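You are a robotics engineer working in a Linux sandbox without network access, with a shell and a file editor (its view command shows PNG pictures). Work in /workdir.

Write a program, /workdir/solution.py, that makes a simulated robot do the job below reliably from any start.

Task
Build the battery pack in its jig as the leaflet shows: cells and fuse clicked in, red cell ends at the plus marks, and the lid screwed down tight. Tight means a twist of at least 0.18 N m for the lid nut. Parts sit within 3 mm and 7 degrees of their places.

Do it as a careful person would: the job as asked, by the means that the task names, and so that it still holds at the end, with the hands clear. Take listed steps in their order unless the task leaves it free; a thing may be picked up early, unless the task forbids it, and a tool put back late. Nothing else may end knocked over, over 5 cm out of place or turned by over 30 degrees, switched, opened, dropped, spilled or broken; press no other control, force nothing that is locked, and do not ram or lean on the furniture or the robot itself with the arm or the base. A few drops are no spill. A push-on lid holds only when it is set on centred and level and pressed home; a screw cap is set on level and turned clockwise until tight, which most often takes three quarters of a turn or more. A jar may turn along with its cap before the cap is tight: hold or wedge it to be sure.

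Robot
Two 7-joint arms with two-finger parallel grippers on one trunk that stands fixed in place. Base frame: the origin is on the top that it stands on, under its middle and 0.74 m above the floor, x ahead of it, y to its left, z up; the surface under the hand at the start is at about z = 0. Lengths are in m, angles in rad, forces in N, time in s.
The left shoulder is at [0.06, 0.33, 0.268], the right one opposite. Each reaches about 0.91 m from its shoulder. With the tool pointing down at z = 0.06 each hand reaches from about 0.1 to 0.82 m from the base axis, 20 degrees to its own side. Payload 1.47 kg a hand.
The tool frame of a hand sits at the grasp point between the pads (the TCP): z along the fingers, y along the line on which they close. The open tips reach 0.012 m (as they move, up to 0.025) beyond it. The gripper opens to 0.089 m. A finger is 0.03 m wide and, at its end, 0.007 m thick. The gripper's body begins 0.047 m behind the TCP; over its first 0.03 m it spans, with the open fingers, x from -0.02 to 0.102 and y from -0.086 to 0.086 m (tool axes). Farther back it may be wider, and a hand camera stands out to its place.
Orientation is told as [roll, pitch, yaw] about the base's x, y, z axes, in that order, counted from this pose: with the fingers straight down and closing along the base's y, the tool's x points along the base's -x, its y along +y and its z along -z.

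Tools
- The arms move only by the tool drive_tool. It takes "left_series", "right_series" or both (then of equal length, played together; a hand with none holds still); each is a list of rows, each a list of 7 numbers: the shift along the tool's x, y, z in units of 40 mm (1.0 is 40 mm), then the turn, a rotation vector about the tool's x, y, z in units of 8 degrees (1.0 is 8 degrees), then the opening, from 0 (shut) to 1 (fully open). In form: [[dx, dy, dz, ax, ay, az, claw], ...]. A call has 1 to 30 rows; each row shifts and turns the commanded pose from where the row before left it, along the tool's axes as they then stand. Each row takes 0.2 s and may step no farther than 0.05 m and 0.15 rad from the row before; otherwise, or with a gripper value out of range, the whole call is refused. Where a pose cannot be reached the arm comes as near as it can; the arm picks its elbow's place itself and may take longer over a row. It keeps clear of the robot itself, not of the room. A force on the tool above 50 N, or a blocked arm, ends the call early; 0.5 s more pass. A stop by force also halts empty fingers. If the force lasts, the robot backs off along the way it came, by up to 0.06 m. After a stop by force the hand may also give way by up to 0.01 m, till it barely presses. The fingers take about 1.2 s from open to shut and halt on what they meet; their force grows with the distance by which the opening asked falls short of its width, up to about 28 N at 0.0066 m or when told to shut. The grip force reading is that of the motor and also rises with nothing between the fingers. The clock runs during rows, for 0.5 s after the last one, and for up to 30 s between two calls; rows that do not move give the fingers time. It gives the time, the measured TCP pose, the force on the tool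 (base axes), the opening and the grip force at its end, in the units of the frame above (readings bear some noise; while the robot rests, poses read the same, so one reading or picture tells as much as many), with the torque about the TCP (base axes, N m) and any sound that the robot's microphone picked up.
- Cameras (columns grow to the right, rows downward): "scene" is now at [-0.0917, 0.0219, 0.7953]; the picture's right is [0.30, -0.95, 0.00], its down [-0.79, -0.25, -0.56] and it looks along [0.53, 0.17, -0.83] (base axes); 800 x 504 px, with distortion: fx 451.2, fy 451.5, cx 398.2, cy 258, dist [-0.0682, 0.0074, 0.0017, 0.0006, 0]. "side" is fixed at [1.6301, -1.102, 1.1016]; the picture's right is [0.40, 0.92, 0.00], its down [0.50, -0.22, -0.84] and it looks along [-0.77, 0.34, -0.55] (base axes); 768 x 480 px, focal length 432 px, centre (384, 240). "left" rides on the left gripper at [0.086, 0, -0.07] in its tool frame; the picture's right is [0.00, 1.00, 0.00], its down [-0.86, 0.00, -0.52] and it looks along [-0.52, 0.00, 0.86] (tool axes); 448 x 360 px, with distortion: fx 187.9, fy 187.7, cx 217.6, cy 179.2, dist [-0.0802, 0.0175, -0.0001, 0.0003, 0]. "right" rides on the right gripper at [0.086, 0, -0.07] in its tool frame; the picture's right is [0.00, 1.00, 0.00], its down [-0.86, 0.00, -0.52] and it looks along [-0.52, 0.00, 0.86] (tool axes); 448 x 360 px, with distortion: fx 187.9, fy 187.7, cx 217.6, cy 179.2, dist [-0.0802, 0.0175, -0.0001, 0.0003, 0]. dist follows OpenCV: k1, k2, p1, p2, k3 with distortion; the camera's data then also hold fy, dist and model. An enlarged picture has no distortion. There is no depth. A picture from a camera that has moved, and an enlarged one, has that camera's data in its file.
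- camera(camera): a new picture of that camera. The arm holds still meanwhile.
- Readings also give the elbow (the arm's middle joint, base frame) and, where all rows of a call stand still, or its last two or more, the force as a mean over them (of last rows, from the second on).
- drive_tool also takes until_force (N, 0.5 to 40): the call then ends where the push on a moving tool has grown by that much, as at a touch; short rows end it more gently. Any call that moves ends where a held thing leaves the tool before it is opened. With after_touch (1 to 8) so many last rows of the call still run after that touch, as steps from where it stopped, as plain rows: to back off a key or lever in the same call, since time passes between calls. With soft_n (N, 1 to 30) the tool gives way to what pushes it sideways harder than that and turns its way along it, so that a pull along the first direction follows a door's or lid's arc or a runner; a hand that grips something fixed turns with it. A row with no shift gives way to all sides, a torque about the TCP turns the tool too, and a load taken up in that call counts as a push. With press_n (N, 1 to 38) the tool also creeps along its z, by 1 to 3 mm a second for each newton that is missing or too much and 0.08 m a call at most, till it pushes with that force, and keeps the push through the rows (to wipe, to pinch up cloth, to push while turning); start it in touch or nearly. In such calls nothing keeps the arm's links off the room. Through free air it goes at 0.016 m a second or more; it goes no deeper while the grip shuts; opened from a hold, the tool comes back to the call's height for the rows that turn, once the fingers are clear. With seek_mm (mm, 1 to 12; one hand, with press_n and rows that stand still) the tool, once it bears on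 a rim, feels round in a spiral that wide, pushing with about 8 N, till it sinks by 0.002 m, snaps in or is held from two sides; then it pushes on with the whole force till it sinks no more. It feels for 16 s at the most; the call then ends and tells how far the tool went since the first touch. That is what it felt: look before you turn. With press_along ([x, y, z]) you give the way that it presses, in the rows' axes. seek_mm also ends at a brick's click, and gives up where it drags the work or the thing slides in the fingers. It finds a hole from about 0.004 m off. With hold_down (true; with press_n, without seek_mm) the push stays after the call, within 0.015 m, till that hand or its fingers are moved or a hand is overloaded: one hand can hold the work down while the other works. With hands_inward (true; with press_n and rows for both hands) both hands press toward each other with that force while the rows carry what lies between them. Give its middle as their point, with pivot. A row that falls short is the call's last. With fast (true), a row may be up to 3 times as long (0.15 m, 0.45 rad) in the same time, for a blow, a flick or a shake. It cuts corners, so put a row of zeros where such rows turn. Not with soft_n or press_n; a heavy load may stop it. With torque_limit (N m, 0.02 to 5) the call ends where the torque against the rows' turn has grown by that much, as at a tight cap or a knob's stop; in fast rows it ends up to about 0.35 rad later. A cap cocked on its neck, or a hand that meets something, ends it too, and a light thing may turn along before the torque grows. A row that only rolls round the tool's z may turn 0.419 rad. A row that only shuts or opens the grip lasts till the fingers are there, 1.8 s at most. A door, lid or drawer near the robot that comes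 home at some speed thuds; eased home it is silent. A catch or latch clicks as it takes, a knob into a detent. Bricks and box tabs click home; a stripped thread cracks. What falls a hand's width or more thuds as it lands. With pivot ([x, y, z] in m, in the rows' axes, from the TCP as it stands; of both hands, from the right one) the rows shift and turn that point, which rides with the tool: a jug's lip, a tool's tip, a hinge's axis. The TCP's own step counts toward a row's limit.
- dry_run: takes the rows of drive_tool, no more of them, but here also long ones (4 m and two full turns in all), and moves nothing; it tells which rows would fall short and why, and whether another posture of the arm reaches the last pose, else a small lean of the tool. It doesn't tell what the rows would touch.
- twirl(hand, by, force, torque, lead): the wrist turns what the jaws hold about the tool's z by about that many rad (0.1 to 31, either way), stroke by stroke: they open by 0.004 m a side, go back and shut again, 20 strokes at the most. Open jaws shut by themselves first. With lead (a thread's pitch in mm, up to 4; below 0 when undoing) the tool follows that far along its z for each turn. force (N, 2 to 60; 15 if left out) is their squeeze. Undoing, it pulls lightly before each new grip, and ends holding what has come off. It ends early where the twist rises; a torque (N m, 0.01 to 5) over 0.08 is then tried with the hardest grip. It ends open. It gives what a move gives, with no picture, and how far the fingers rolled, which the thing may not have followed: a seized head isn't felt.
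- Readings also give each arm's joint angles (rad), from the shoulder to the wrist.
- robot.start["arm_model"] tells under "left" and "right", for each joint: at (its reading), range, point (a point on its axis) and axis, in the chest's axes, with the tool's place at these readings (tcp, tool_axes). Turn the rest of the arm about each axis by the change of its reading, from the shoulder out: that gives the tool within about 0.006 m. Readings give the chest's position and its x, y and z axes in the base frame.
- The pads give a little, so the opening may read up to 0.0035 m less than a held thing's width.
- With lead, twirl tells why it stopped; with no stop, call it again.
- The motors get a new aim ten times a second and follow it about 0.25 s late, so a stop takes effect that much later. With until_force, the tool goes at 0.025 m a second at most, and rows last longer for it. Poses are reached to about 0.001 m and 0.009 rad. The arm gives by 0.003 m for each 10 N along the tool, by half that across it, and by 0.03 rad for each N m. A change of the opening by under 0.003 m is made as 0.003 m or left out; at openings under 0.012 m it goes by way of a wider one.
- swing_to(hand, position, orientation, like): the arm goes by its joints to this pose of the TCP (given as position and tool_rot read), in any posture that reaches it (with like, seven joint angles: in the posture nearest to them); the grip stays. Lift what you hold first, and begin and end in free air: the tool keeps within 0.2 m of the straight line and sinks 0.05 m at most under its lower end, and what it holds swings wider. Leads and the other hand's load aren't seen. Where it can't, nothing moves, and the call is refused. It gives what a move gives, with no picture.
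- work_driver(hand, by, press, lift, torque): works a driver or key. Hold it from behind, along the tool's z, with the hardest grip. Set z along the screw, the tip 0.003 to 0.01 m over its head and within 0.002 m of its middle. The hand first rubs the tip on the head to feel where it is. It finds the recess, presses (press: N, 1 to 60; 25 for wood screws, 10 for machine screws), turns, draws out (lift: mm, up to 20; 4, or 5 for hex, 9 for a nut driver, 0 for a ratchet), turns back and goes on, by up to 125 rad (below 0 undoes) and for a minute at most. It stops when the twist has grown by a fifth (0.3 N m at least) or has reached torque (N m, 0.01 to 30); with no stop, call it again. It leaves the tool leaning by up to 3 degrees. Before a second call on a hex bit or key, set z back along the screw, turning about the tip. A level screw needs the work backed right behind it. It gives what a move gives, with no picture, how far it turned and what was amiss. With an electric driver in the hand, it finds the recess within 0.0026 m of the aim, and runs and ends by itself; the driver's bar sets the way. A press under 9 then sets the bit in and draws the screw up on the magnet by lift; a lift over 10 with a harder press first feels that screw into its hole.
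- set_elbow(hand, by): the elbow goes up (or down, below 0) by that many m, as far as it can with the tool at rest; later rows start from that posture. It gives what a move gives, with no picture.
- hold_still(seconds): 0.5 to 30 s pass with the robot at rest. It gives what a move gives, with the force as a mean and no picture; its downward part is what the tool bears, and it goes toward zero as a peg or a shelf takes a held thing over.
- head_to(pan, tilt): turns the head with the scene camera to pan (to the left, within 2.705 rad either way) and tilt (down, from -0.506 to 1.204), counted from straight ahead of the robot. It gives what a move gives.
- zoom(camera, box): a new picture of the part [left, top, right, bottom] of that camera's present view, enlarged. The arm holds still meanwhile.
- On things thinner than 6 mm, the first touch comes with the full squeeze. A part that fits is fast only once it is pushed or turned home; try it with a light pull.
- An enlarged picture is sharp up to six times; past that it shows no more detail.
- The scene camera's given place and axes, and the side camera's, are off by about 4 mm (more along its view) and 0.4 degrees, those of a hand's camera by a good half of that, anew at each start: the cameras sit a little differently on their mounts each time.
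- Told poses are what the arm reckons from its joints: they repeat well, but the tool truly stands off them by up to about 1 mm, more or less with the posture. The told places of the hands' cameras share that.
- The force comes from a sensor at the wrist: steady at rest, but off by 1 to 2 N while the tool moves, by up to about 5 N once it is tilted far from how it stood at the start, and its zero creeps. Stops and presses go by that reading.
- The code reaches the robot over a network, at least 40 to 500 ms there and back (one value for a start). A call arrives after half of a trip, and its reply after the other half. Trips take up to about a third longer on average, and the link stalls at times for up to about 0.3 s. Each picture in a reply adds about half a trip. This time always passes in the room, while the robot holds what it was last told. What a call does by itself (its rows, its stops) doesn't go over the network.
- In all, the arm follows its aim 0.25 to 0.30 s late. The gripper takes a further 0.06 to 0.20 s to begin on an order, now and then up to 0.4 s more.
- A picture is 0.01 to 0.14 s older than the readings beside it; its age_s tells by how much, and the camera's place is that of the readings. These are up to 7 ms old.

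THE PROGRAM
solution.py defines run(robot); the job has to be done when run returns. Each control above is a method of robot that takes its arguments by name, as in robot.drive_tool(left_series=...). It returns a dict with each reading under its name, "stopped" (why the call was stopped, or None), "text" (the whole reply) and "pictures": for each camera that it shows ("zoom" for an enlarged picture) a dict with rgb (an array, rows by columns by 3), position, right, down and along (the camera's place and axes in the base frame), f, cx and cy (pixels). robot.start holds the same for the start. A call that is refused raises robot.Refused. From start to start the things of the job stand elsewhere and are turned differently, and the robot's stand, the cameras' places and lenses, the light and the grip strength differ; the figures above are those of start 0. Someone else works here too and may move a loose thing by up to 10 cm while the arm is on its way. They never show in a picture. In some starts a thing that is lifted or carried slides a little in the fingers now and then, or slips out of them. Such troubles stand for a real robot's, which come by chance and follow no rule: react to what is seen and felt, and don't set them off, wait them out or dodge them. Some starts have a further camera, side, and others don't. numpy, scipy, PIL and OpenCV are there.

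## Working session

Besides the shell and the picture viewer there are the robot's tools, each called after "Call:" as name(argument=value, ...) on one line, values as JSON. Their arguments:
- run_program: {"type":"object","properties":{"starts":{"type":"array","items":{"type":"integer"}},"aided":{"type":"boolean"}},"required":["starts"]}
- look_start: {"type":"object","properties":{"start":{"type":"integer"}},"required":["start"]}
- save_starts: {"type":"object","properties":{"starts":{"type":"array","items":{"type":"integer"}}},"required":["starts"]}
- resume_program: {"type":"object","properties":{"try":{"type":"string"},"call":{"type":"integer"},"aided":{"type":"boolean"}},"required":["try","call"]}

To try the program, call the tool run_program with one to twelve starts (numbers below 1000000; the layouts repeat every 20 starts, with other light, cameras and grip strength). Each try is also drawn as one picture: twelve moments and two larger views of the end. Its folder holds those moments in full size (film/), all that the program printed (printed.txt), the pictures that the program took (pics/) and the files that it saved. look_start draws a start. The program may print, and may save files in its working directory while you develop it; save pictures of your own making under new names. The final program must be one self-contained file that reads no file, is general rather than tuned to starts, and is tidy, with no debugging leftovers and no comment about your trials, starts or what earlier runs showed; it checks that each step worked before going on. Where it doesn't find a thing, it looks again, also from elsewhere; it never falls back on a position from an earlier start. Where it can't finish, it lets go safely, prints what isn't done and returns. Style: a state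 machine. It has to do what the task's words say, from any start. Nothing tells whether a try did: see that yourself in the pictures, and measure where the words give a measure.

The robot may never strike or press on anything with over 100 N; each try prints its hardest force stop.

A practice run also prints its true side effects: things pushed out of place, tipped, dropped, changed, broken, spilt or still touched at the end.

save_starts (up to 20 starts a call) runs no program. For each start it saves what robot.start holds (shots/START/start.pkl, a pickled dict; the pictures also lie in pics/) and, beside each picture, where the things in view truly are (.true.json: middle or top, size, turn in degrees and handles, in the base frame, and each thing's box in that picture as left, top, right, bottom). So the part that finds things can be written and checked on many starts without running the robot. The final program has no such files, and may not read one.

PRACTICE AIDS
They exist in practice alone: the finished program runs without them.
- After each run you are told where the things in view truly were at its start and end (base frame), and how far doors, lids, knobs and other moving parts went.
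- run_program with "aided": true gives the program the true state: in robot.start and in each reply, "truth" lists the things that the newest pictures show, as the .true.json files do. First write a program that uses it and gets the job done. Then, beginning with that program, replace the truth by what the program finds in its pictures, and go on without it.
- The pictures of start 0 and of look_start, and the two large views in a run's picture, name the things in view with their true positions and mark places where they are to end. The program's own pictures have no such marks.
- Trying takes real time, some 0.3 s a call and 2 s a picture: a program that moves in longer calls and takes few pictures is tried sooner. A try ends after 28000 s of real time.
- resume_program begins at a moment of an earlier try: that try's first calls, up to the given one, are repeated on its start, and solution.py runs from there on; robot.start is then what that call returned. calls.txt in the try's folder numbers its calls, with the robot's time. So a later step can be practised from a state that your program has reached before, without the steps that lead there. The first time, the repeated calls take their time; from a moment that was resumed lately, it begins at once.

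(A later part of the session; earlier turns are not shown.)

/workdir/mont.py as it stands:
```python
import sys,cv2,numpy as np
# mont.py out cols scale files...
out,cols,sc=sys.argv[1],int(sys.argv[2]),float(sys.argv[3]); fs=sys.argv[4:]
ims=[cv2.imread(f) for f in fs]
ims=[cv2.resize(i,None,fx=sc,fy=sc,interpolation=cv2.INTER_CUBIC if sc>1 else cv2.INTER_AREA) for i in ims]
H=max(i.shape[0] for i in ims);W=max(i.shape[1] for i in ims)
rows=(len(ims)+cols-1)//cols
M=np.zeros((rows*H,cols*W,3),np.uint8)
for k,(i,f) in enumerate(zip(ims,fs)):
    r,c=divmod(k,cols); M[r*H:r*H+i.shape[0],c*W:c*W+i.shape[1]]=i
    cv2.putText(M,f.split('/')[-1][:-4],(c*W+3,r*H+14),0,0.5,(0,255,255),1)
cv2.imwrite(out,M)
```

View /workdir/tmp/m.png

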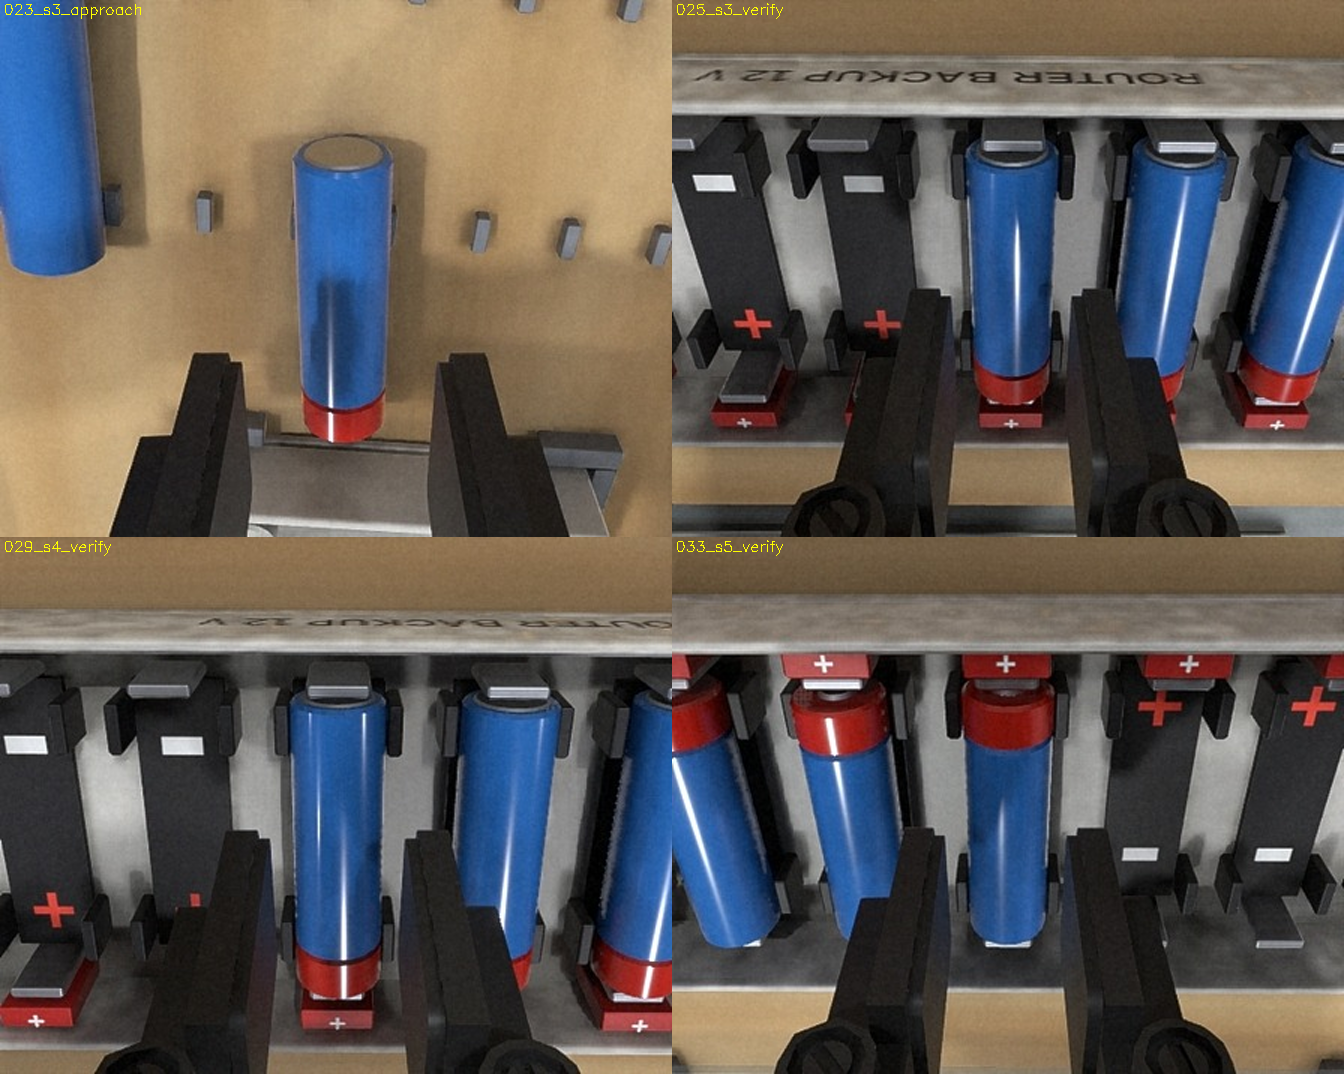

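```bash
cd /workdir && grep -v '^  dry' runs/027_start10/log.txt | sed -n '/step 9 prot/,$p' | grep -v '^  spot [345]\|^  spot 7' | cut -c1-190 | head -90
```

```text
step 9 protection board done
[approach step 10 t=581 call 528]
  plan to [320. 172.  14.] pinch 0 open 17 hold [-9.6  0.  10.7] z [ 0.32 -0.   -0.95] [ 0.32  0.   -0.95]
  plan to [320. 172.  14.] pinch 0 open 17 hold [-9.6 -0.  10.7] z [ 0.32 -0.   -0.95] [ 0.32  0.   -0.95]
  !! pick Setback('the fingers did not close on the fuse') call 545 [163. 105.  44.]
[recover step 10 t=599 call 545]
[survey step 10 t=603 call 548]
  spot 2 score 0.97 share 0.69 at [485.7 301.6  16.5] [  0.  -0. 180.]
  spot 2 score 0.80 share 0.51 at [216.3 186.   10.4] [ 0.  0. -1.]
[approach step 10 t=619 call 562]
  plan to [320. 173.  14.] pinch 0 open 17 hold [-9.6  0.  10.7] z [ 0.32  0.01 -0.95] [ 0.32 -0.   -0.95]
  plan to [320. 173.  14.] pinch 0 open 17 hold [-9.6  0.  10.7] z [ 0.32 -0.   -0.95] [ 0.32 -0.   -0.95]
  picked [ 0.1 -0.3  0. ] gap 4.9 q [ 2.3 -0.8 -1.2  3.  -1.4  1.1  2.3]
  held [-0.7  0.1 -0.3 20.8  0.2] share 0.70
  case [ 1.2 -0.4 -0.1  2.4] share 0.80
  bore 5.9:1 5.9:3 5.9:8 5.9:11 5.9:17 5.9:20 5.8:26 5.7:29 4.3:29 2.5:28 0.6:29 -0.3:31 -1.0:32 -1.7:34 -2.2:38 -2.2:41 -2.2:47 [-1.8 -1.2] False
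  insert [ 0.2 -0.1  5.9] [-1.6 -1.3 -2.2] False  False
  !! release Setback('the hand did not get where it should: out of reach') call 611 [316. 172.  49.]
[recover step 10 t=700 call 611]
[survey step 10 t=720 call 626]
  spot 2 score 0.98 share 0.61 at [485.9 301.2  16.9] [ 0. -0. -0.]
  spot 2 score 0.76 share 0.61 at [216.5 187.2   9.6] [0. 0. 1.]
[approach step 10 t=735 call 640]
  plan to [318. 174.  17.] pinch 0 open 17 hold [-8.6  0.  12.4] z [ 0.31  0.25 -0.92] [ 0.26 -0.   -0.97]
  plan to [318. 174.  17.] pinch 0 open 17 hold [-9.6 -0.  10.7] z [ 0.32  0.   -0.95] [ 0.32 -0.   -0.95]
  picked [-0.1 -0.5  0.4] gap 4.9 q [ 0.9 -0.4  0.5  3.1 -0.3  0.4  1.6]
  held [ 0.2 -0.1  0.7 -0.1 -0.1] share 0.58
  case [ 0.3 -0.1  2.4 -0.9] share 0.65
  bore 0.5:2 [0. 0.] True
  insert [-0.   0.3  7.8] [1.  4.5 0.5] True  the force on the tool passed its limit a True
  stands [-1.2  0.5  1.6] share 0.73
step 10 fuse done
[approach step 11 t=801 call 666]
  plan to [305. 158.  18.] pinch 0 open 30 hold [-8.  0. 15.] z [-0.  0. -1.] [ 0. -0. -1.]
  spot 2 score 0.84 share 0.65 at [217.2 185.8   9.4] [ 0. -0.  0.]
  plan to [305. 158.  18.] pinch 0 open 30 hold [-8. -0. 15.] z [-0.  0. -1.] [-0. -0. -1.]
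  picked [ 0.2 -0.3 -0.1] gap 18.1 q [ 1.1 -0.6 -0.6  3.1 -0.5  0.6  1.1]
  held [-1.1  0.1 -1.1  8.5  2.2] share 0.96
  case [ -2.8  -0.8   0.8 -11.6] share 0.64
  insert [-0.4  0.2  4.8] [ 2.8  7.6 -1.8] False  False
  blocked [ 2.8  7.6 -1.8]
  held [-0.1  0.1  0.4 16.5  1.7] share 0.98
  case [ 0.7  0.4  0.3 -1.7] share 0.06
  !! align Setback('the case is not where it was') call 696 [311. 159.  72.]
[recover step 11 t=848 call 696]
[survey step 11 t=860 call 703]
  spot 2 score 0.96 share 0.68 at [486.1 301.9  16. ] [  0.  -0. 180.]
  spot 2 score 0.90 share 0.48 at [217.5 186.7   9.9] [-0.  0. -1.]
  spot 2 score 0.92 share 0.38 at [219.7 198.7  22.5] [90. -7. -7.]
  spot 2 score 0.66 share 0.30 at [217.3 177.6  20.5] [  2. 126. 126.]
  spot 2 score 0.65 share 0.39 at [217.6 197.   21.3] [90.  0.  0.]
  spot 2 score 0.65 share 0.30 at [208.4 190.3  21.8] [73. 63. 63.]
  spot 2 score 0.65 share 0.38 at [215.9 198.8  21.1] [90.  6.  6.]
  spot 2 score 0.91 share 0.37 at [222.3 178.2  23.8] [-89. -15.  15.]
  spot 2 score 0.77 share 0.20 at [224.4 182.1  23.9] [-87. -29.  29.]
  spot 2 score 0.66 share 0.28 at [218.  197.6  20.4] [  -2. -126.  126.]
  spot 2 score 0.66 share 0.25 at [228.5 190.6  21.6] [-60. -82.  82.]
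  spot 2 score 0.66 share 0.33 at [227.6 190.   21.3] [-69. -69.  69.]
  spot 2 score 0.81 share 0.37 at [217.4 186.7  32. ] [180.  -1.  -0.]
  spot 2 score 0.65 share 0.25 at [217.4 186.5  24.7] [167.  66.  -0.]
  spot 2 score 0.65 share 0.31 at [218.5 189.1  31.9] [136. 118.   0.]
[approach step 11 t=875 call 717]
  plan to [304. 168.  17.] pinch 0 open 30 hold [-8.  0. 15.] z [-0. -0. -1.] [ 0. -0. -1.]
  spot 2 score 0.85 share 0.60 at [218.3 186.2   9.3] [ 0.  0. -0.]
  spot 2 score 0.85 share 0.54 at [216.  195.5  17.4] [90.  0.  0.]
  spot 2 score 0.87 share 0.53 at [216.  175.6  17.4] [-90.  -0.   0.]
  plan to [304. 168.  17.] pinch 0 open 30 hold [-8.  0. 15.] z [ 0.  0. -1.] [ 0. -0. -1.]
  picked [-0.  -0.5  0.1] gap 18.1 q [ 1.  -0.5 -0.4  3.1 -0.4  0.6  0.9]
  held [-1.6  0.  -1.   6.2  0.6] share 0.84
  case [ 0.9 -0.8  2.1  1.6] share 0.79
  insert [ 0.5 -0.1  6.2] [-2.6 -0.6  0.2] True  it sank and bears again, or is held from False
  stands [ 0.8 -0.1  0.8] share 0.70
step 11 output module done
[approach step 12 t=947 call 752]
  plan to [473. 159.  41.] pinch 0 open 26 hold [-0.  0. 18.] z [ 0.  0. -1.] [-0.  0. -1.]
  spot 2 score 0.91 share 0.74 at [487.  300.3  15.8] [  -0.    0. -180.]
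  plan to [473. 159.  41.] pinch 0 open 26 hold [-0.  0. 18.] z [-0.  0. -1.] [ 0. -0. -1.]
  picked [ 0.4  0.3 -0.5] gap 14.0 q [ 0.9  0.2 -0.8  2.4  0.3  0.6 -0.2]
  held [-0.1  0.1  0.3 18.  -1.1] share 0.72
  case [ 1.8  0.3 -2.3  4.4] share 0.51
  insert [-0.2  0.1  4.6] [-4.7  5.7 -0.6] False  False
  blocked [-4.7  5.7 -0.6]
  held [ -0.3  -0.   -1.1 -13.    1.4] share 0.77
  case [ 1.1  2.1  0.2 -0.3] share 0.05
  !! align Setback('the case is not where it was') call 789 [474. 158.  99.]
[recover step 12 t=1000 call 789]
[survey step 12 t=1017 call 801]
  spot 2 score 0.91 share 0.68 at [486.4 300.7  17.6] [  0.  -0. 180.]
[approach step 12 t=1032 call 815]
  plan to [468. 166.  39.] pinch 0 open 26 hold [-0. -0. 18.] z [ 0.  0. -1.] [ 0. -0. -1.]
```

```bash
cd /workdir && grep -v '^  dry' runs/027_start12/log.txt | sed -n '/step 10 fuse/,$p' | cut -c1-190 | head -50; ls runs/027_start12/out/*.jpg | xargs -n1 basename | tail -32 | tr '\n' ' '
```

```text
step 10 fuse done
[approach step 11 t=704 call 567]
  plan to [306. 150.  13.] pinch 0 open 30 hold [-8. -0. 15.] z [ 0.  0. -1.] [-0.  0. -1.]
  spot 2 score 0.73 share 0.62 at [217.7 185.3   9.5] [   1.    0. -179.]
  plan to [306. 150.  13.] pinch 0 open 30 hold [-8.1  0.  14.9] z [-0.  0. -1.] [ 0.01  0.   -1.  ]
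  picked [ 0.6 -0.2  0.4] gap 17.9 q [ 1.8 -1.5 -1.4  3.  -1.4  1.6 -1.5]
  held [-1.1  0.1 -0.9 -2.7  0.4] share 0.53
  case [ 0.6  1.3 -0.3  0.7] share 0.88
  insert [-0.8  0.5  4.8] [-0.8 -0.7  0.6] True  it sank and bears again, or is held from False
  stands [0.3 0.1 0.8] share 0.45
step 11 output module done
[approach step 12 t=762 call 604]
  plan to [477. 151.  34.] pinch 0 open 26 hold [-0.  0. 18.] z [ 0. -0. -1.] [ 0.  0. -1.]
  spot 2 score 0.91 share 0.71 at [487.7 300.6  16.1] [   0.    0. -180.]
  plan to [477. 151.  34.] pinch 0 open 26 hold [ 0.  0. 18.] z [-0.  0. -1.] [-0.  0. -1.]
  picked [-0.4 -0.2  0.2] gap 14.0 q [ 1.8 -1.  -1.7  2.3 -1.2  1.1  0.9]
  held [-1.4  0.  -0.5 22.4  5.7] share 0.70
  case [ 0.8 -0.2  0.6  1.4] share 0.62
  insert [-0.3  0.1  2.1] [-0.3  0.1  2.1] False : the force on the tool changed by as muc False
  stands [ 0.6  0.2 -2.1] share 0.88
step 12 lid done
[approach step 13 t=800 call 637]
  plan to [301. 184.  38.] pinch 0 open 37 hold [1.7 0.  5.4] z [-0.16 -0.06 -0.99] [-0.17 -0.   -0.99]
  spot 7 score 0.75 share 0.74 at [242.5 265.3   8.3] [ 0.  0. 27.]
  plan to [301. 184.  38.] pinch 0 open 37 hold [1.7 0.  5.4] z [-0.15 -0.08 -0.99] [-0.17 -0.   -0.99]
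  picked [0.9 0.2 0.1] gap 24.4 q [ 1.2 -1.1 -1.4  3.  -1.1  1.2  1.4]
  held [-0.2  0.  -0.6  3.9 -0. ] share 0.67
  case [0.7 0.6 0.2 1.7] share 0.56
  insert [0.9 0.2 3.9] [1.3 0.1 3.3] False  False
  blocked [1.3 0.1 3.3]
  held [-1.2 -0.   0.9  7.5 -0. ] share 0.66
  case [-1.2  1.   0.1 -5.3] share 0.17
  !! align Setback('the case is not where it was') call 665 [300. 184.  83.]
[recover step 13 t=850 call 665]
[survey step 13 t=870 call 679]
  spot 3 score 0.41 share 0.38 at [453.4 160.8  12.2] [-0.  0. -3.]
  spot 3 score 0.24 share 0.23 at [453.1 159.6  11.7] [-0.  0. -3.]
  spot 3 score 0.15 share 0.25 at [453.9 160.2   9.6] [-0.  0. -3.]
  case [ 0.4 -0.3 -0.1  1.3] share 0.06
  !! survey Setback('the case is not where it was') call 693 [170. 148. 234.]
[recover step 13 t=888 call 693]
[survey step 13 t=888 call 693]
  case [ 1.2  1.2 -0.3 -0.1] share 0.07
  !! survey Setback('the case is not where it was') call 707 [171. 185. 195.]
[recover step 13 t=934 call 707]
[survey step 13 t=934 call 707]
  spot 3 score 0.47 share 0.43 at [453.3 160.8  13.6] [-0.  0. -3.]
  spot 3 score 0.30 share 0.42 at [453.2 160.8  13.2] [-0.  0. -3.]
  spot 3 score 0.24 share 0.43 at [453.4 160.8  13.7] [-0.  0. -3.]
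  spot 3 score 0.23 share 0.42 at [453.3 160.8  12.7] [-0.  0. -3.]
058_s13_survey.jpg 059_s13_survey.jpg 060_s13_survey.jpg 061_s13_survey.jpg 062_s13_survey.jpg 063_s13_survey.jpg 064_s13_survey.jpg 065_s13_survey.jpg 066_s13_survey.jpg 067_s13_survey.jpg 068_s13_survey.jpg 069_s13_survey.jpg 070_s13_survey.jpg 071_s13_survey.jpg 072_s13_survey.jpg 073_s13_survey.jpg 074_s13_survey.jpg 075_s13_survey.jpg 076_s13_approach.jpg 077_s13_approach.jpg 078_s13_align.jpg 079_s13_align.jpg 080_s13_align.jpg 081_s13_survey.jpg 082_s13_survey.jpg 083_s13_survey.jpg 084_s13_survey.jpg 085_s13_survey.jpg 086_s13_survey.jpg 087_s13_approach.jpg 088_s13_approach.jpg 089_s13_align.jpg 
```

```bash
cd /workdir && sed -n '650,682p' runs/027_start12/calls.txt | cut -c1-260; ls runs/027_start12/film; ls runs/027_start12/out/*.jpg | xargs -n1 basename | sed -n 46,60p | tr '\n' ' '
```

```text
650 814.9 s drive_tool
651 816.5 s drive_tool
652 818.2 s drive_tool
653 820.2 s drive_tool
654 821.9 s drive_tool
655 823.7 s drive_tool
656 823.9 s zoom
657 825.0 s drive_tool
658 825.9 s drive_tool
659 826.8 s drive_tool
660 828.9 s drive_tool
661 846.2 s drive_tool
662 847.1 s drive_tool
663 849.1 s drive_tool
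664 850.2 s drive_tool
665 850.4 s zoom
666 851.7 s drive_tool
667 853.4 s drive_tool
668 856.4 s drive_tool
669 857.3 s drive_tool
670 858.2 s drive_tool
671 859.1 s drive_tool
672 860.1 s drive_tool
673 861.0 s drive_tool
674 862.0 s drive_tool
675 862.9 s drive_tool
676 865.2 s drive_tool
677 866.8 s drive_tool
678 868.9 s drive_tool
679 870.4 s drive_tool
680 873.1 s swing_to
681 875.1 s drive_tool
682 877.1 s drive_tool
00_0s.png
01_61s.png
02_96s.png
03_140s.png
04_196s.png
05_271s.png
06_415s.png
07_568s.png
08_739s.png
09_865s.png
10_1022s.png
11_1180s.png
045_s10_verify.jpg 046_s11_approach.jpg 047_s11_approach.jpg 048_s11_align.jpg 049_s11_verify.jpg 050_s12_approach.jpg 051_s12_approach.jpg 052_s12_align.jpg 053_s12_verify.jpg 054_s13_approach.jpg 055_s13_approach.jpg 056_s13_align.jpg 057_s13_align.jpg 058_s13_survey.jpg 059_s13_survey.jpg 
```

```bash
cd /workdir && python3 mont.py tmp/m.png 2 1.3 runs/027_start12/out/05[0-3]*.jpg runs/027_start12/out/05[67]*.jpg
```

```text
(no output)
```

View /workdir/tmp/m.png

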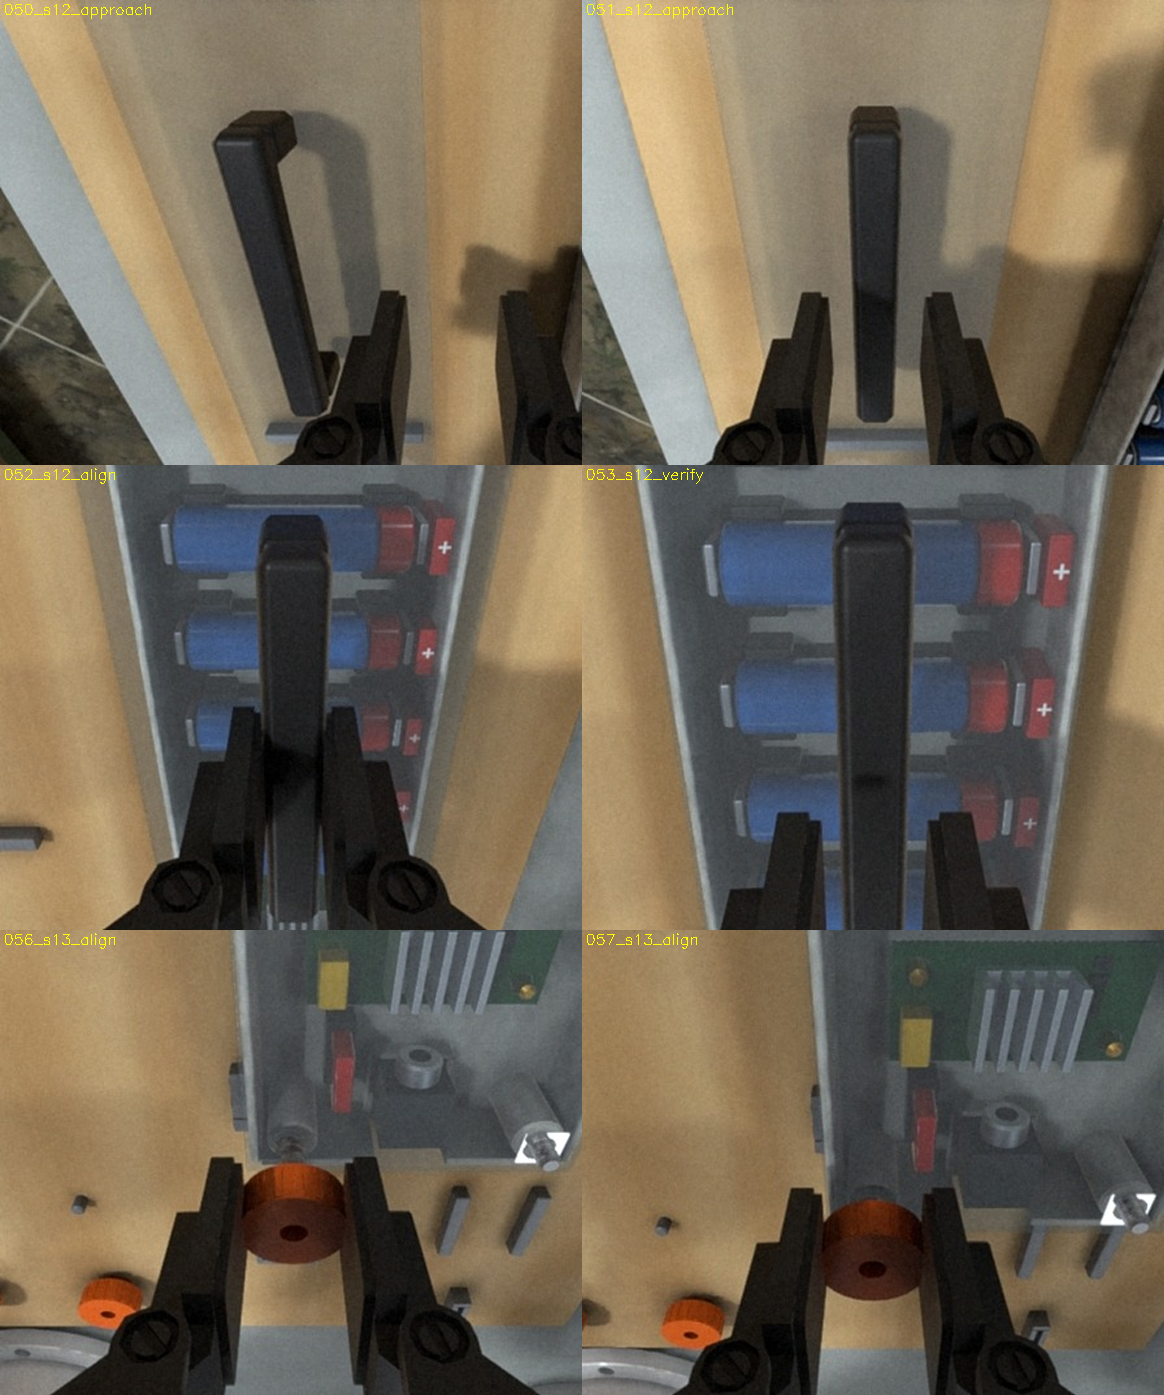

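```bash
cd /workdir && for d in runs/026_start* runs/027_start*; do echo "== $d"; awk '/^\[/{s=$3} /^  insert|^  bore.*False/{ if (s>=9) print s, $0} /^  twirl/{print s,$0}' $d/log.txt | sed 's/  */ /g' | cut -c1-110 | grep -v twirl; done; ls runs/027_start10/out/*.jpg | xargs -n1 basename | sed -n 42,90p | tr '\n' ' '
```

```text
== runs/026_start3
9 insert [ 0.3 -0.3 5.5] [-1.9 1.6 -0.4] False False
10 insert [ 0.6 -0. 7.3] [ 1.3 -0.2 0.7] True it sank and bears again, or is held from True
11 insert [-0.2 0.1 2.4] [-0.2 0.1 2.4] False the force on the tool changed by as much False
12 insert [ 0.3 -0.4 -0.5] [ 0.3 -0.4 -0.5] False : the force on the tool changed by as muc False
13 insert [-0.2 0.4 4.7] [ 0.5 -1.3 4.6] True it sank and bears again, or is held from False
14 insert [0.9 0.3 4.2] [-1.1 -0.3 4. ] True it sank and bears again, or is held from False
15 insert [ 0.6 -0. 4.3] [-1. -0.6 4. ] False False
15 insert [-1.8 0.2 9.9] [-1.2 -0.6 2.7] True it sank and bears again, or is held from False
16 insert [-0.2 -0.3 3.7] [-2.3 1.5 3.5] False False
16 insert [-1.5 0.4 3.3] [-1.6 0.1 3.1] True it sank and bears again, or is held from False
== runs/026_start5
9 insert [ 0.5 -0.1 5.9] [-0.3 0.3 -0.4] True it sank and bears again, or is held from False
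10 insert [ 0.4 -0. 7.9] [-0.8 -0.3 0.4] True it sank and bears again, or is held from True
11 insert [0.8 0. 2.3] [0.8 0. 2.3] False : the force on the tool changed by as muc False
12 insert [ 0.2 0.7 -0.1] [ 0.2 0.7 -0.1] False : the force on the tool changed by as muc False
13 insert [-0.3 0.3 3.7] [-0.2 0.2 3.6] True it sank and bears again, or is held from False
14 insert [0.5 0. 8.4] [ 2.1 -0.5 6. ] True it sank and bears again, or is held from False
14 insert [-1.4 -0.2 7.5] [2.1 0.2 5.1] True it sank and bears again, or is held from False
15 insert [-0.1 0.4 5.9] [0.2 0.9 5.3] False False
15 insert [-2.3 0.2 5.1] [-2.4 0.2 4.9] True it sank and bears again, or is held from False
16 insert [-0.8 0.1 3.6] [-3. -2.2 2.6] False False
16 insert [-1.9 -0.4 10.3] [-0.6 0.9 2.8] True it sank and bears again, or is held from False
== runs/027_start10
9 insert [-0.2 -0.2 -0.3] [-0.2 -0.2 -0.3] False : the force on the tool changed by as muc False
10 bore 5.9:1 5.9:3 5.9:8 5.9:11 5.9:17 5.9:20 5.8:26 5.7:29 4.3:29 2.5:28 0.6:29 -0.3:31 -1.0:32 -1.7:34 -2.2
10 insert [ 0.2 -0.1 5.9] [-1.6 -1.3 -2.2] False False
10 insert [-0. 0.3 7.8] [1. 4.5 0.5] True the force on the tool passed its limit a True
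11 insert [-0.4 0.2 4.8] [ 2.8 7.6 -1.8] False False
11 insert [ 0.5 -0.1 6.2] [-2.6 -0.6 0.2] True it sank and bears again, or is held from False
12 insert [-0.2 0.1 4.6] [-4.7 5.7 -0.6] False False
12 insert [-0.4 -0.2 3.2] [ 1.6 3.4 -1. ] False False
13 insert [-0. 0.1 6.8] [0.4 0.2 4.8] False False
13 insert [-1.7 0.8 2.4] [-1.9 0.2 2.2] False False
13 insert [ 2.5 -0.2 4.8] [1. 4.2 2.3] False False
13 insert [-0.2 -0.2 2.5] [-2.8 -2.6 2.4] False False
== runs/027_start11
9 insert [-0.6 0.7 -0.2] [-0.6 0.7 -0.2] False : the force on the tool changed by as muc False
10 insert [ 0.9 -0.1 6.1] [-2. -0.1 0.9] True it sank and bears again, or is held from True
11 insert [ 0.2 -0.4 5.9] [-1.4 0.2 0.8] False False
12 insert [-0.4 -0.1 0.6] [-0.4 -0.1 0.6] False : the force on the tool changed by as muc False
13 insert [-0.7 0.2 4.1] [-0.7 0.4 3.8] True it sank and bears again, or is held from False
14 insert [0.3 0.1 4.4] [-2.4 2.8 4. ] False False
14 insert [-1.9 -0.4 9.3] [-4.3 3.8 2. ] True it sank and bears again, or is held from False
15 insert [ 0.7 -0. 5.5] [0.7 0. 4.7] True it sank and bears again, or is held from False
16 insert [-0.1 -0. 4.6] [-0.6 0.9 4.4] True it sank and bears again, or is held from False
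== runs/027_start12
9 insert [-0.3 0.3 -0.5] [-0.3 0.3 -0.5] False : the force on the tool changed by as muc False
10 insert [ 0.2 -0.4 7.2] [-1.6 -1.3 0.4] True True
11 insert [-0.8 0.5 4.8] [-0.8 -0.7 0.6] True it sank and bears again, or is held from False
12 insert [-0.3 0.1 2.1] [-0.3 0.1 2.1] False : the force on the tool changed by as muc False
13 insert [0.9 0.2 3.9] [1.3 0.1 3.3] False False
13 insert [ 0.5 -0.1 4.8] [ 0.8 -0.1 4.6] False False
13 insert [-1.6 0.2 6.4] [2. 6.9 4.1] False False
== runs/027_start13
9 insert [ 0.3 0.2 -0.2] [ 0.3 0.2 -0.2] False : the force on the tool changed by as muc False
10 insert [ 0.2 -0.4 6.8] [-0.9 -0.5 0.2] True True
11 insert [-0.3 0.3 0.2] [-0.3 0.3 0.2] False : the force on the tool changed by as muc False
12 insert [-0.1 -0.1 1. ] [-0.1 -0.1 1. ] False : the force on the tool changed by as muc False
13 insert [-0.6 -0.7 4.1] [-1. -0.1 3.8] True it sank and bears again, or is held from False
14 insert [ 1. -0.1 3.5] [-0.2 0.1 3.5] True it sank and bears again, or is held from False
15 insert [ 0.1 -0.3 3.9] [ 0.7 -1.6 3.5] False False
15 insert [-1.4 0.2 6.4] [-0.5 -0.3 4.1] True it sank and bears again, or is held from False
16 insert [-0.4 0.3 3.6] [-2.7 0.4 3.5] False False
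16 insert [-1.6 0.1 3. ] [-0.9 -0.4 2.3] False False
16 insert [1.3 0.1 2.8] [1.1 0.4 2.6] True it sank and bears again, or is held from False
== runs/027_start14
9 insert [-0.1 -0.5 -0.4] [-0.1 -0.5 -0.4] False : the force on the tool changed by as muc False
10 insert [ 0.5 -0.2 5.9] [ 0.4 -0.7 -0.3] False True
11 insert [-0.3 0.4 0.3] [-0.3 0.4 0.3] False : the force on the tool changed by as muc False
12 insert [-0.4 0.2 -0.3] [-0.4 0.2 -0.3] False : the force on the tool changed by as muc False
13 insert [-0.5 0.3 3.8] [-0.7 0.2 3.8] True it sank and bears again, or is held from False
14 insert [-0.4 -0.3 5. ] [-3.3 1.8 4.8] False False
14 insert [-2.9 0.6 11.9] [-2.3 3.6 3.5] True it sank and bears again, or is held from False
15 insert [ 0.6 -0.5 4.4] [-0.3 -1. 4.2] True it sank and bears again, or is held from False
16 insert [ 0.1 -0.6 5.7] [-1.8 0.2 3.5] True it sank and bears again, or is held from False
== runs/027_start15
9 insert [-0.2 -0.3 -0.7] [-0.2 -0.3 -0.7] False : the force on the tool changed by as muc False
10 insert [ 0.3 -0.4 5.8] [ 0.4 -0.8 0.3] False True
11 insert [-0.2 -0.1 0.3] [-0.2 -0.1 0.3] False : the force on the tool changed by as muc False
12 insert [ 0.3 0.3 -0.7] [ 0.3 0.3 -0.7] False : the force on the tool changed by as muc False
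13 insert [-0.2 -0.3 4.2] [-1.4 0.1 4.1] False False
13 insert [-1.3 -0.1 3.6] [-1. -0.4 3.4] True it sank and bears again, or is held from False
14 insert [ 0.3 -0.2 4.2] [ 1.1 -0.4 4.3] True it sank and bears again, or is held from False
15 insert [ 0.1 -0.1 4.2] [-0.2 -0.3 3.6] False False
15 insert [ 0.2 -0.5 6.6] [ 0.7 -0.8 4.6] True it sank and bears again, or is held from False
16 insert [-0.6 0.3 4.1] [-0.8 0.4 3.9] True it sank and bears again, or is held from False
== runs/027_start8
9 insert [ 0. 0.3 -0.8] [ 0. 0.3 -0.8] False : the force on the tool changed by as muc False
10 insert [ 0.1 -0.2 6.8] [ 0.5 -0. 0.1] True it sank and bears again, or is held from True
11 insert [-0.3 -0.3 2.6] [-1. 0.2 2. ] False False
12 insert [-0. 0.4 -0.2] [-0. 0.4 -0.2] False : the force on the tool changed by as muc False
13 insert [-0.1 0. 3.8] [-0.1 -1.1 3.7] True it sank and bears again, or is held from False
14 insert [ 0.7 -0.1 4.3] [ 1.6 -1.1 4. ] True it sank and bears again, or is held from False
15 insert [0.5 0.2 3.5] [-0.3 0.4 3.2] True it sank and bears again, or is held from False
16 insert [0.5 0.2 5.9] [-2.1 0.6 3.9] True it sank and bears again, or is held from False
== runs/027_start9
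9 insert [ 0.1 -0.2 5.2] [-0.9 1. -1.1] True it sank and bears again, or is held from False
10 insert [0.2 0. 6.7] [-0.6 0.3 0.3] True it sank and bears again, or is held from True
11 insert [-0.7 -0.1 0.5] [-0.7 -0.1 0.5] False : the force on the tool changed by as muc False
12 insert [ 0.2 -0.3 -2.1] [ 0.2 -0.3 -2.1] False : the force on the tool changed by as muc False
13 insert [-0.3 -0.3 3.4] [-0.3 -0.4 3.4] True it sank and bears again, or is held from False
14 insert [ 0.5 -0.2 3.5] [ 1.2 -0.3 3.5] True it sank and bears again, or is held from False
15 insert [ 0.6 -0. 3.7] [ 0.5 -0.1 3.6] True it sank and bears again, or is held from False
16 insert [ 0.1 -0.5 4.4] [ 0.2 -0.5 4.3] True it sank and bears again, or is held from False
041_s9_verify.jpg 042_s10_approach.jpg 043_s10_approach.jpg 044_s10_survey.jpg 045_s10_survey.jpg 046_s10_survey.jpg 047_s10_survey.jpg 048_s10_survey.jpg 049_s10_survey.jpg 050_s10_approach.jpg 051_s10_approach.jpg 052_s10_align.jpg 053_s10_survey.jpg 054_s10_survey.jpg 055_s10_survey.jpg 056_s10_survey.jpg 057_s10_survey.jpg 058_s10_survey.jpg 059_s10_approach.jpg 060_s10_approach.jpg 061_s10_align.jpg 062_s10_verify.jpg 063_s11_approach.jpg 064_s11_approach.jpg 065_s11_align.jpg 066_s11_align.jpg 067_s11_survey.jpg 068_s11_survey.jpg 069_s11_survey.jpg 070_s11_survey.jpg 071_s11_survey.jpg 072_s11_survey.jpg 073_s11_approach.jpg 074_s11_approach.jpg 075_s11_align.jpg 076_s11_verify.jpg 077_s12_approach.jpg 078_s12_approach.jpg 079_s12_align.jpg 080_s12_align.jpg 081_s12_survey.jpg 082_s12_survey.jpg 083_s12_survey.jpg 084_s12_survey.jpg 085_s12_survey.jpg 086_s12_survey.jpg 087_s12_approach.jpg 088_s12_approach.jpg 089_s12_align.jpg 
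```

```bash
cd /workdir && for d in runs/026_start* runs/027_start*; do echo "== $d"; awk '/^\[/{s=$3} /^  bore|^  picked|^  spot 4/{ if (s==10) print s, $0}' $d/log.txt | sed 's/  */ /g' | cut -c1-150; done; python3 mont.py tmp/m.png 3 1.0 runs/027_start10/out/04[23]*.jpg runs/027_start10/out/05[0-2]*.jpg runs/027_start10/out/056*.jpg runs/027_start10/out/06[0-2]*.jpg
```

```text
== runs/026_start3
10 spot 4 score 0.82 share 0.96 at [166.9 107.9 8.2] [ 0. -0. -0.]
10 picked [ 0.5 0.4 -0.5] gap 5.1 q [ 2.3 -0.9 -1.2 3. -1.4 1.1 2.3]
10 bore 0.7:1 [0. 0.] True
== runs/026_start5
10 spot 4 score 0.95 share 0.90 at [167.6 105.6 9.9] [ 0. -0. 0.]
10 picked [-0.4 -0.5 0.8] gap 4.8 q [ 2.3 -0.8 -1.1 3. -1.3 1. 2.3]
10 bore 0.4:1 [0. 0.] True
== runs/027_start10
10 spot 4 score 0.84 share 0.71 at [166.8 105. 8. ] [ 0. 0. -1.]
10 spot 4 score 0.93 share 0.60 at [166.4 106.6 9.2] [ -0. -0. -179.]
10 spot 4 score 0.86 share 0.92 at [167.2 105.5 9.3] [ 0. -0. -0.]
10 picked [ 0.1 -0.3 0. ] gap 4.9 q [ 2.3 -0.8 -1.2 3. -1.4 1.1 2.3]
10 bore 5.9:1 5.9:3 5.9:8 5.9:11 5.9:17 5.9:20 5.8:26 5.7:29 4.3:29 2.5:28 0.6:29 -0.3:31 -1.0:32 -1.7:34 -2.2:38 -2.2:41 -2.2:47 [-1.8 -1.2] False
10 spot 4 score 0.83 share 0.61 at [167.2 110.6 8. ] [14. -4. 3.]
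10 spot 4 score 0.98 share 0.83 at [166.7 105.5 9.5] [ 0. -0. 0.]
10 picked [-0.1 -0.5 0.4] gap 4.9 q [ 0.9 -0.4 0.5 3.1 -0.3 0.4 1.6]
10 bore 0.5:2 [0. 0.] True
== runs/027_start11
10 spot 4 score 0.89 share 0.84 at [167.8 105.9 10.6] [ 0. 0. -179.]
10 picked [ 0.8 0.4 -0.3] gap 5.3 q [ 2.4 -1. -1.3 3. -1.4 1.3 2.4]
10 bore 0.9:1 [0. 0.] True
== runs/027_start12
10 spot 4 score 0.84 share 0.80 at [167.3 104.9 9.6] [ 0. 0. -180.]
10 picked [ 0.2 0.3 -0.3] gap 4.8 q [ 2.2 -0.6 -1. 3. -1.2 0.9 2.3]
10 bore 3.2:0 3.2:3 3.2:9 3.2:13 3.1:19 3.1:22 0.4:19 [ 0.8 -0.9] True
== runs/027_start13
10 spot 4 score 0.88 share 0.80 at [167.4 105.7 8.9] [ 0. -0. 0.]
10 picked [ 0.2 -0. -0.3] gap 4.8 q [ 2.5 -1.1 -1.3 3. -1.5 1.4 2.4]
10 bore 3.4:0 3.4:3 3.5:9 3.5:14 3.4:17 2.8:18 0.2:17 [ 0.7 -0.3] True
== runs/027_start14
10 spot 4 score 0.77 share 0.68 at [166.4 105.2 8.8] [ -0. -0. 179.]
10 picked [ 0.5 0.4 -0. ] gap 5.3 q [ 2.4 -0.9 -1.2 3. -1.4 1.2 2.3]
10 bore 5.9:-1 5.9:3 5.5:4 4.8:6 3.7:9 3.3:10 1.5:9 -0.3:9 [-0.1 -0.5] True
== runs/027_start15
10 spot 4 score 0.92 share 0.86 at [166.6 105.5 9. ] [ 0. -0. -0.]
10 picked [ 0.1 -0.2 0.2] gap 4.7 q [ 2.4 -0.9 -1.3 3. -1.4 1.2 2.3]
10 bore 5.8:-1 5.8:3 5.7:5 5.5:8 5.2:11 3.9:13 3.3:14 0.3:11 [ 0.1 -0.5] True
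== runs/027_start8
10 spot 4 score 0.82 share 0.94 at [167.2 105.4 11.2] [ 0. -0. 0.]
10 picked [ 0.3 -0.1 -0.7] gap 4.8 q [ 2.2 -0.7 -1. 3. -1.3 0.9 2.3]
10 bore 0.1:2 [0. 0.] True
== runs/027_start9
10 spot 4 score 0.83 share 0.76 at [167.1 105.7 10.8] [ 0. -0. 0.]
10 picked [ 0.1 -0.7 -0.1] gap 5.2 q [ 2.3 -0.8 -1.1 3. -1.3 1. 2.3]
10 bore 0.3:1 [0. 0.] True
```

View /workdir/tmp/m.png

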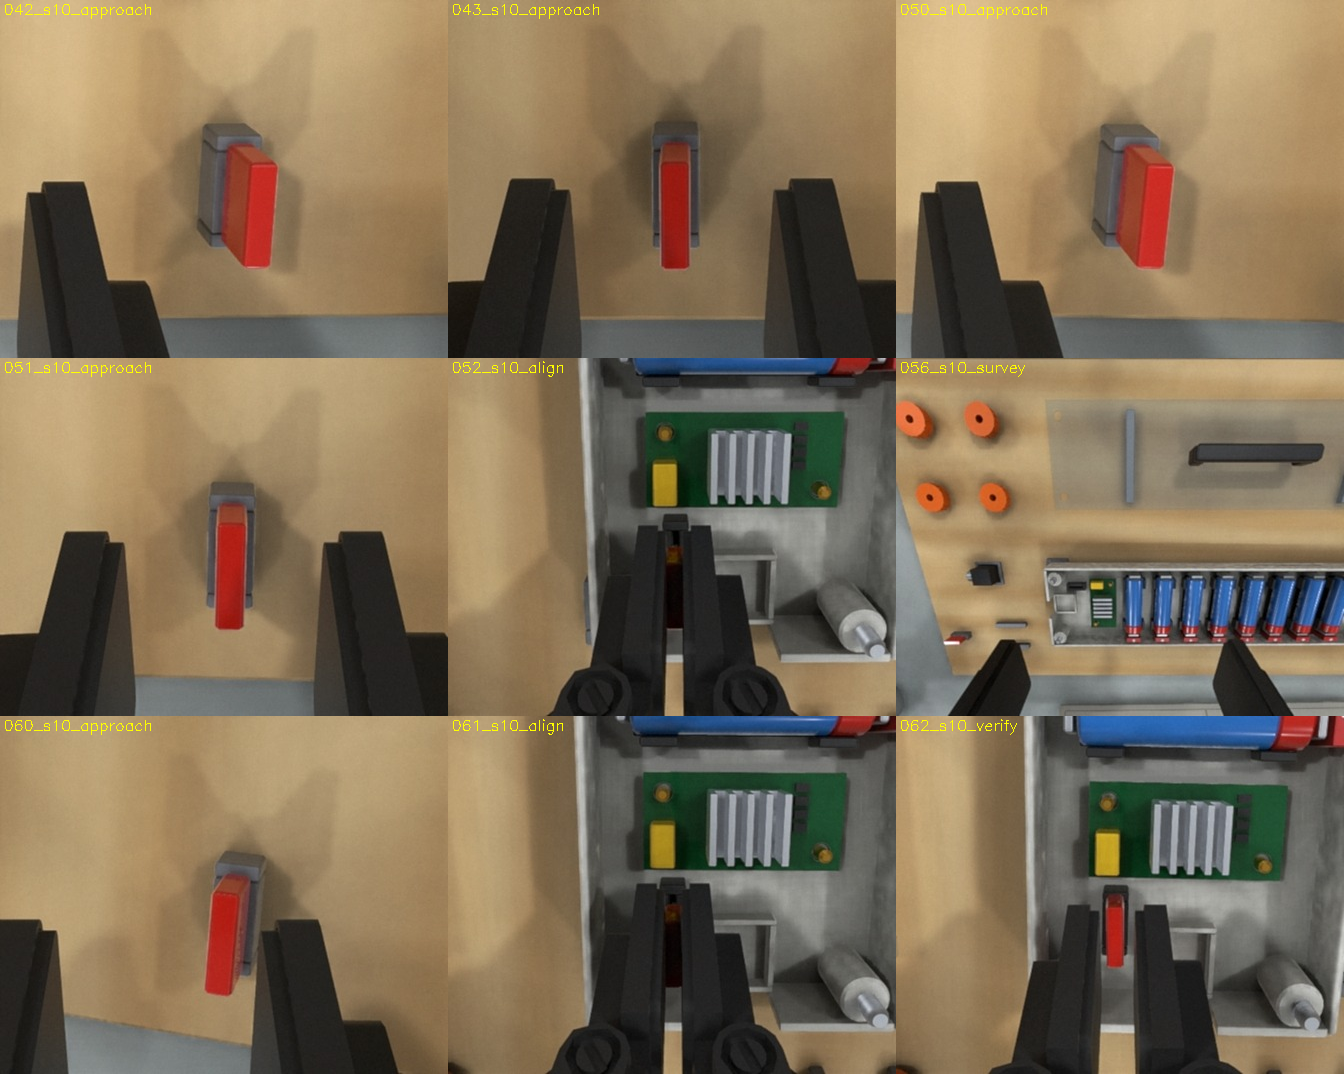

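```bash
cd /workdir && grep -h twirl runs/026*/log.txt runs/027*/log.txt | sed 's/  */ /g' | cut -c1-140 | head -40; for d in runs/026_start* runs/027_start*; do awk '/^\[/{s=$3} /^  case/{ if (s>=12) printf "%s:%s ", s, $NF} END{print ""}' $d/log.txt; done; for d in runs/026_start* runs/027_start*; do awk '/^\[/{s=$3} /^  stands/{ if (s>=9) printf "%s:%s/%s ", s, $(NF-2),$NF} END{print ""}' $d/log.txt; done
```

```text
 twirl : 19.897 strokes: 7 [ 0.6 0.9 -4.1]
 twirl : 5.428 strokes: 4 stopped: the twist at the wrist rose to the torque asked for [ 0.1 1.1 -5.1]
 twirl : 19.199 strokes: 7 [ 3.1 0.7 -5.4]
 twirl : 6.318 strokes: 5 stopped: the twist at the wrist rose to the torque asked for [ 2.5 1. -7.3]
 twirl : 19.199 strokes: 7 [ 1.1 0.5 -5.5]
 twirl : 5.306 strokes: 5 stopped: the twist at the wrist rose to the torque asked for [ 2.1 0.5 -9. ]
 twirl : 19.199 strokes: 7 [ 1.5 0.9 -3.6]
 twirl : 7.261 strokes: 5 stopped: the twist at the wrist rose to the torque asked for [ 1.5 0.3 -5.3]
 twirl : 19.897 strokes: 7 [ 0.7 0. -2.8]
 twirl : 5.48 strokes: 4 stopped: the twist at the wrist rose to the torque asked for [ 0.3 -0.5 -4. ]
 twirl : 19.199 strokes: 7 [-0.8 -0.9 -4.1]
 twirl : 6.353 strokes: 5 stopped: the twist at the wrist rose to the torque asked for [-0.6 -0.8 -5.2]
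 twirl : 19.199 strokes: 7 [ 0.5 -0.7 -2.7]
 twirl : 5.672 strokes: 4 stopped: the twist at the wrist rose to the torque asked for [ 0.8 0. -4.4]
 twirl : 19.373 strokes: 7 [ 1.8 0.8 -2.9]
 twirl : 5.498 strokes: 4 stopped: the twist at the wrist rose to the torque asked for [ 1.5 1. -4.3]
 twirl : 19.897 strokes: 7 [ 0.8 0.4 -2. ]
 twirl : 5.445 strokes: 4 stopped: the twist at the wrist rose to the torque asked for [ 0.5 -0.5 -3. ]
 twirl : 19.199 strokes: 7 [ 1.1 0.1 -2.1]
 twirl : 5.393 strokes: 4 stopped: the twist at the wrist rose to the torque asked for [ 1.5 0.6 -3.9]
 twirl : 19.199 strokes: 7 [ 1.4 0.8 -2.4]
 twirl : 6.72 strokes: 5 stopped: the twist at the wrist rose to the torque asked for [ 1.4 -0.2 -4. ]
 twirl : 19.199 strokes: 7 [-0.7 -0.5 -2. ]
 twirl : 6.318 strokes: 5 stopped: the twist at the wrist rose to the torque asked for [-0.5 -0.7 -3.6]
 twirl : 19.897 strokes: 7 [ 0.1 -0.3 -1.3]
 twirl : 5.463 strokes: 4 stopped: the twist at the wrist rose to the torque asked for [ 0. -0.2 -2.3]
 twirl : 19.199 strokes: 7 [-0.4 -0.1 -1.6]
 twirl : 5.533 strokes: 4 stopped: the twist at the wrist rose to the torque asked for [ 0.3 -0.3 -2.1]
 twirl : 19.199 strokes: 7 [ 2.1 0.6 -3.7]
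 twirl : 5.637 strokes: 4 stopped: the twist at the wrist rose to the torque asked for [ 2.3 0.9 -4.5]
 twirl : 19.199 strokes: 7 [ 0.7 -1.2 -4.1]
 twirl : 5.637 strokes: 4 stopped: the twist at the wrist rose to the torque asked for [-0.5 -0. -4.6]
 twirl : 19.897 strokes: 7 [-0.4 0.1 -2.4]
 twirl : 5.48 strokes: 4 stopped: the twist at the wrist rose to the torque asked for [-0.6 -0.4 -3.7]
 twirl : 19.199 strokes: 7 [ 0.8 0.6 -3.2]
 twirl : 5.655 strokes: 4 stopped: the twist at the wrist rose to the torque asked for [ 1.1 0.5 -4. ]
 twirl : 19.199 strokes: 7 [ 0.7 0.3 -3. ]
 twirl : 5.655 strokes: 4 stopped: the twist at the wrist rose to the torque asked for [ 0.4 0.9 -3.6]
 twirl : 19.199 strokes: 7 [ 0.1 0.1 -3. ]
 twirl : 6.336 strokes: 5 stopped: the twist at the wrist rose to the torque asked for [ 0.7 -0.2 -3.6]
12:0.62 13:0.51 14:0.40 15:0.39 15:0.27 16:0.53 16:0.61 
12:0.60 13:0.60 14:0.35 14:0.51 14:0.43 15:0.40 15:0.24 16:0.51 16:0.23 
12:0.51 12:0.05 12:0.51 13:0.42 13:0.42 13:0.60 13:0.41 
12:0.57 13:0.57 14:0.42 14:0.21 15:0.33 16:0.55 
12:0.62 13:0.56 13:0.17 13:0.06 13:0.07 13:0.55 13:0.64 13:0.16 13:0.21 13:0.19 
12:0.62 13:0.45 14:0.48 15:0.45 15:0.36 16:0.57 16:0.53 16:0.24 
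12:0.58 13:0.62 14:0.35 14:0.33 15:0.40 16:0.53 
12:0.62 13:0.53 13:0.56 14:0.50 15:0.38 15:0.39 16:0.58 
12:0.62 13:0.49 14:0.41 15:0.37 16:0.39 
12:0.60 13:0.50 14:0.49 15:0.48 16:0.51 
9:]/0.79 10:1.3]/0.66 11:-0.3]/0.61 12:-1.3]/0.91 13:-0.5]/0.81 13:1.1]/0.78 14:-1.3]/0.77 14:-0.4]/0.73 15:-0.8]/0.79 15:-0.8]/0.80 16:-1.2]/0.76 16:]/0.79 
9:-0.5]/0.58 10:1.4]/0.81 11:0.4]/0.62 12:-0.5]/0.81 13:-0.9]/0.79 13:-0.4]/0.80 14:]/0.65 14:-0.5]/0.71 15:0.3]/0.78 15:0.3]/0.84 16:-1.4]/0.73 16:-1.2]/0.77 
9:-0.7]/0.50 10:1.6]/0.73 11:0.8]/0.70 12:-1.2]/0.89 
9:-0.8]/0.63 10:1.8]/0.83 11:1.5]/0.67 12:-0.3]/0.77 13:-0.6]/0.81 13:-0.2]/0.85 14:-1.4]/0.76 14:]/0.71 15:0.2]/0.83 15:0.8]/0.78 16:-0.9]/0.83 16:-0.8]/0.82 
9:-0.2]/0.61 10:2.4]/0.74 11:0.8]/0.45 12:-2.1]/0.88 
9:-0.6]/0.72 10:1.8]/0.78 11:]/0.69 12:-0.7]/0.82 13:-0.3]/0.79 13:0.1]/0.77 14:-0.5]/0.74 14:-0.2]/0.73 15:-0.2]/0.76 15:-0.3]/0.79 16:-1.9]/0.77 16:-1.2]/0.86 
9:]/0.59 10:]/0.73 11:]/0.57 12:-0.8]/0.79 13:-0.6]/0.81 13:-0.6]/0.81 14:-0.3]/0.74 14:0.3]/0.71 15:-0.6]/0.78 15:-0.2]/0.80 16:]/0.81 16:]/0.84 
9:-0.4]/0.65 10:1.2]/0.78 11:0.8]/0.69 12:-0.1]/0.93 13:]/0.80 13:-0.6]/0.86 14:-0.2]/0.77 14:-0.1]/0.71 15:-0.4]/0.83 15:0.2]/0.85 16:-0.5]/0.82 16:-0.2]/0.78 
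9:-0.1]/0.57 10:1.1]/0.66 11:0.8]/0.56 12:-0.5]/0.86 13:-0.8]/0.80 13:]/0.81 14:-0.7]/0.75 14:0.4]/0.72 15:-1.5]/0.81 15:-0.7]/0.79 16:]/0.76 16:-0.6]/0.79 
9:-0.1]/0.65 10:1.9]/0.90 11:0.8]/0.58 12:-1.3]/0.80 13:]/0.80 13:-0.8]/0.79 14:-1.2]/0.76 14:-0.5]/0.73 15:-1.2]/0.77 15:-0.5]/0.84 16:-0.5]/0.85 16:-0.6]/0.81 
```

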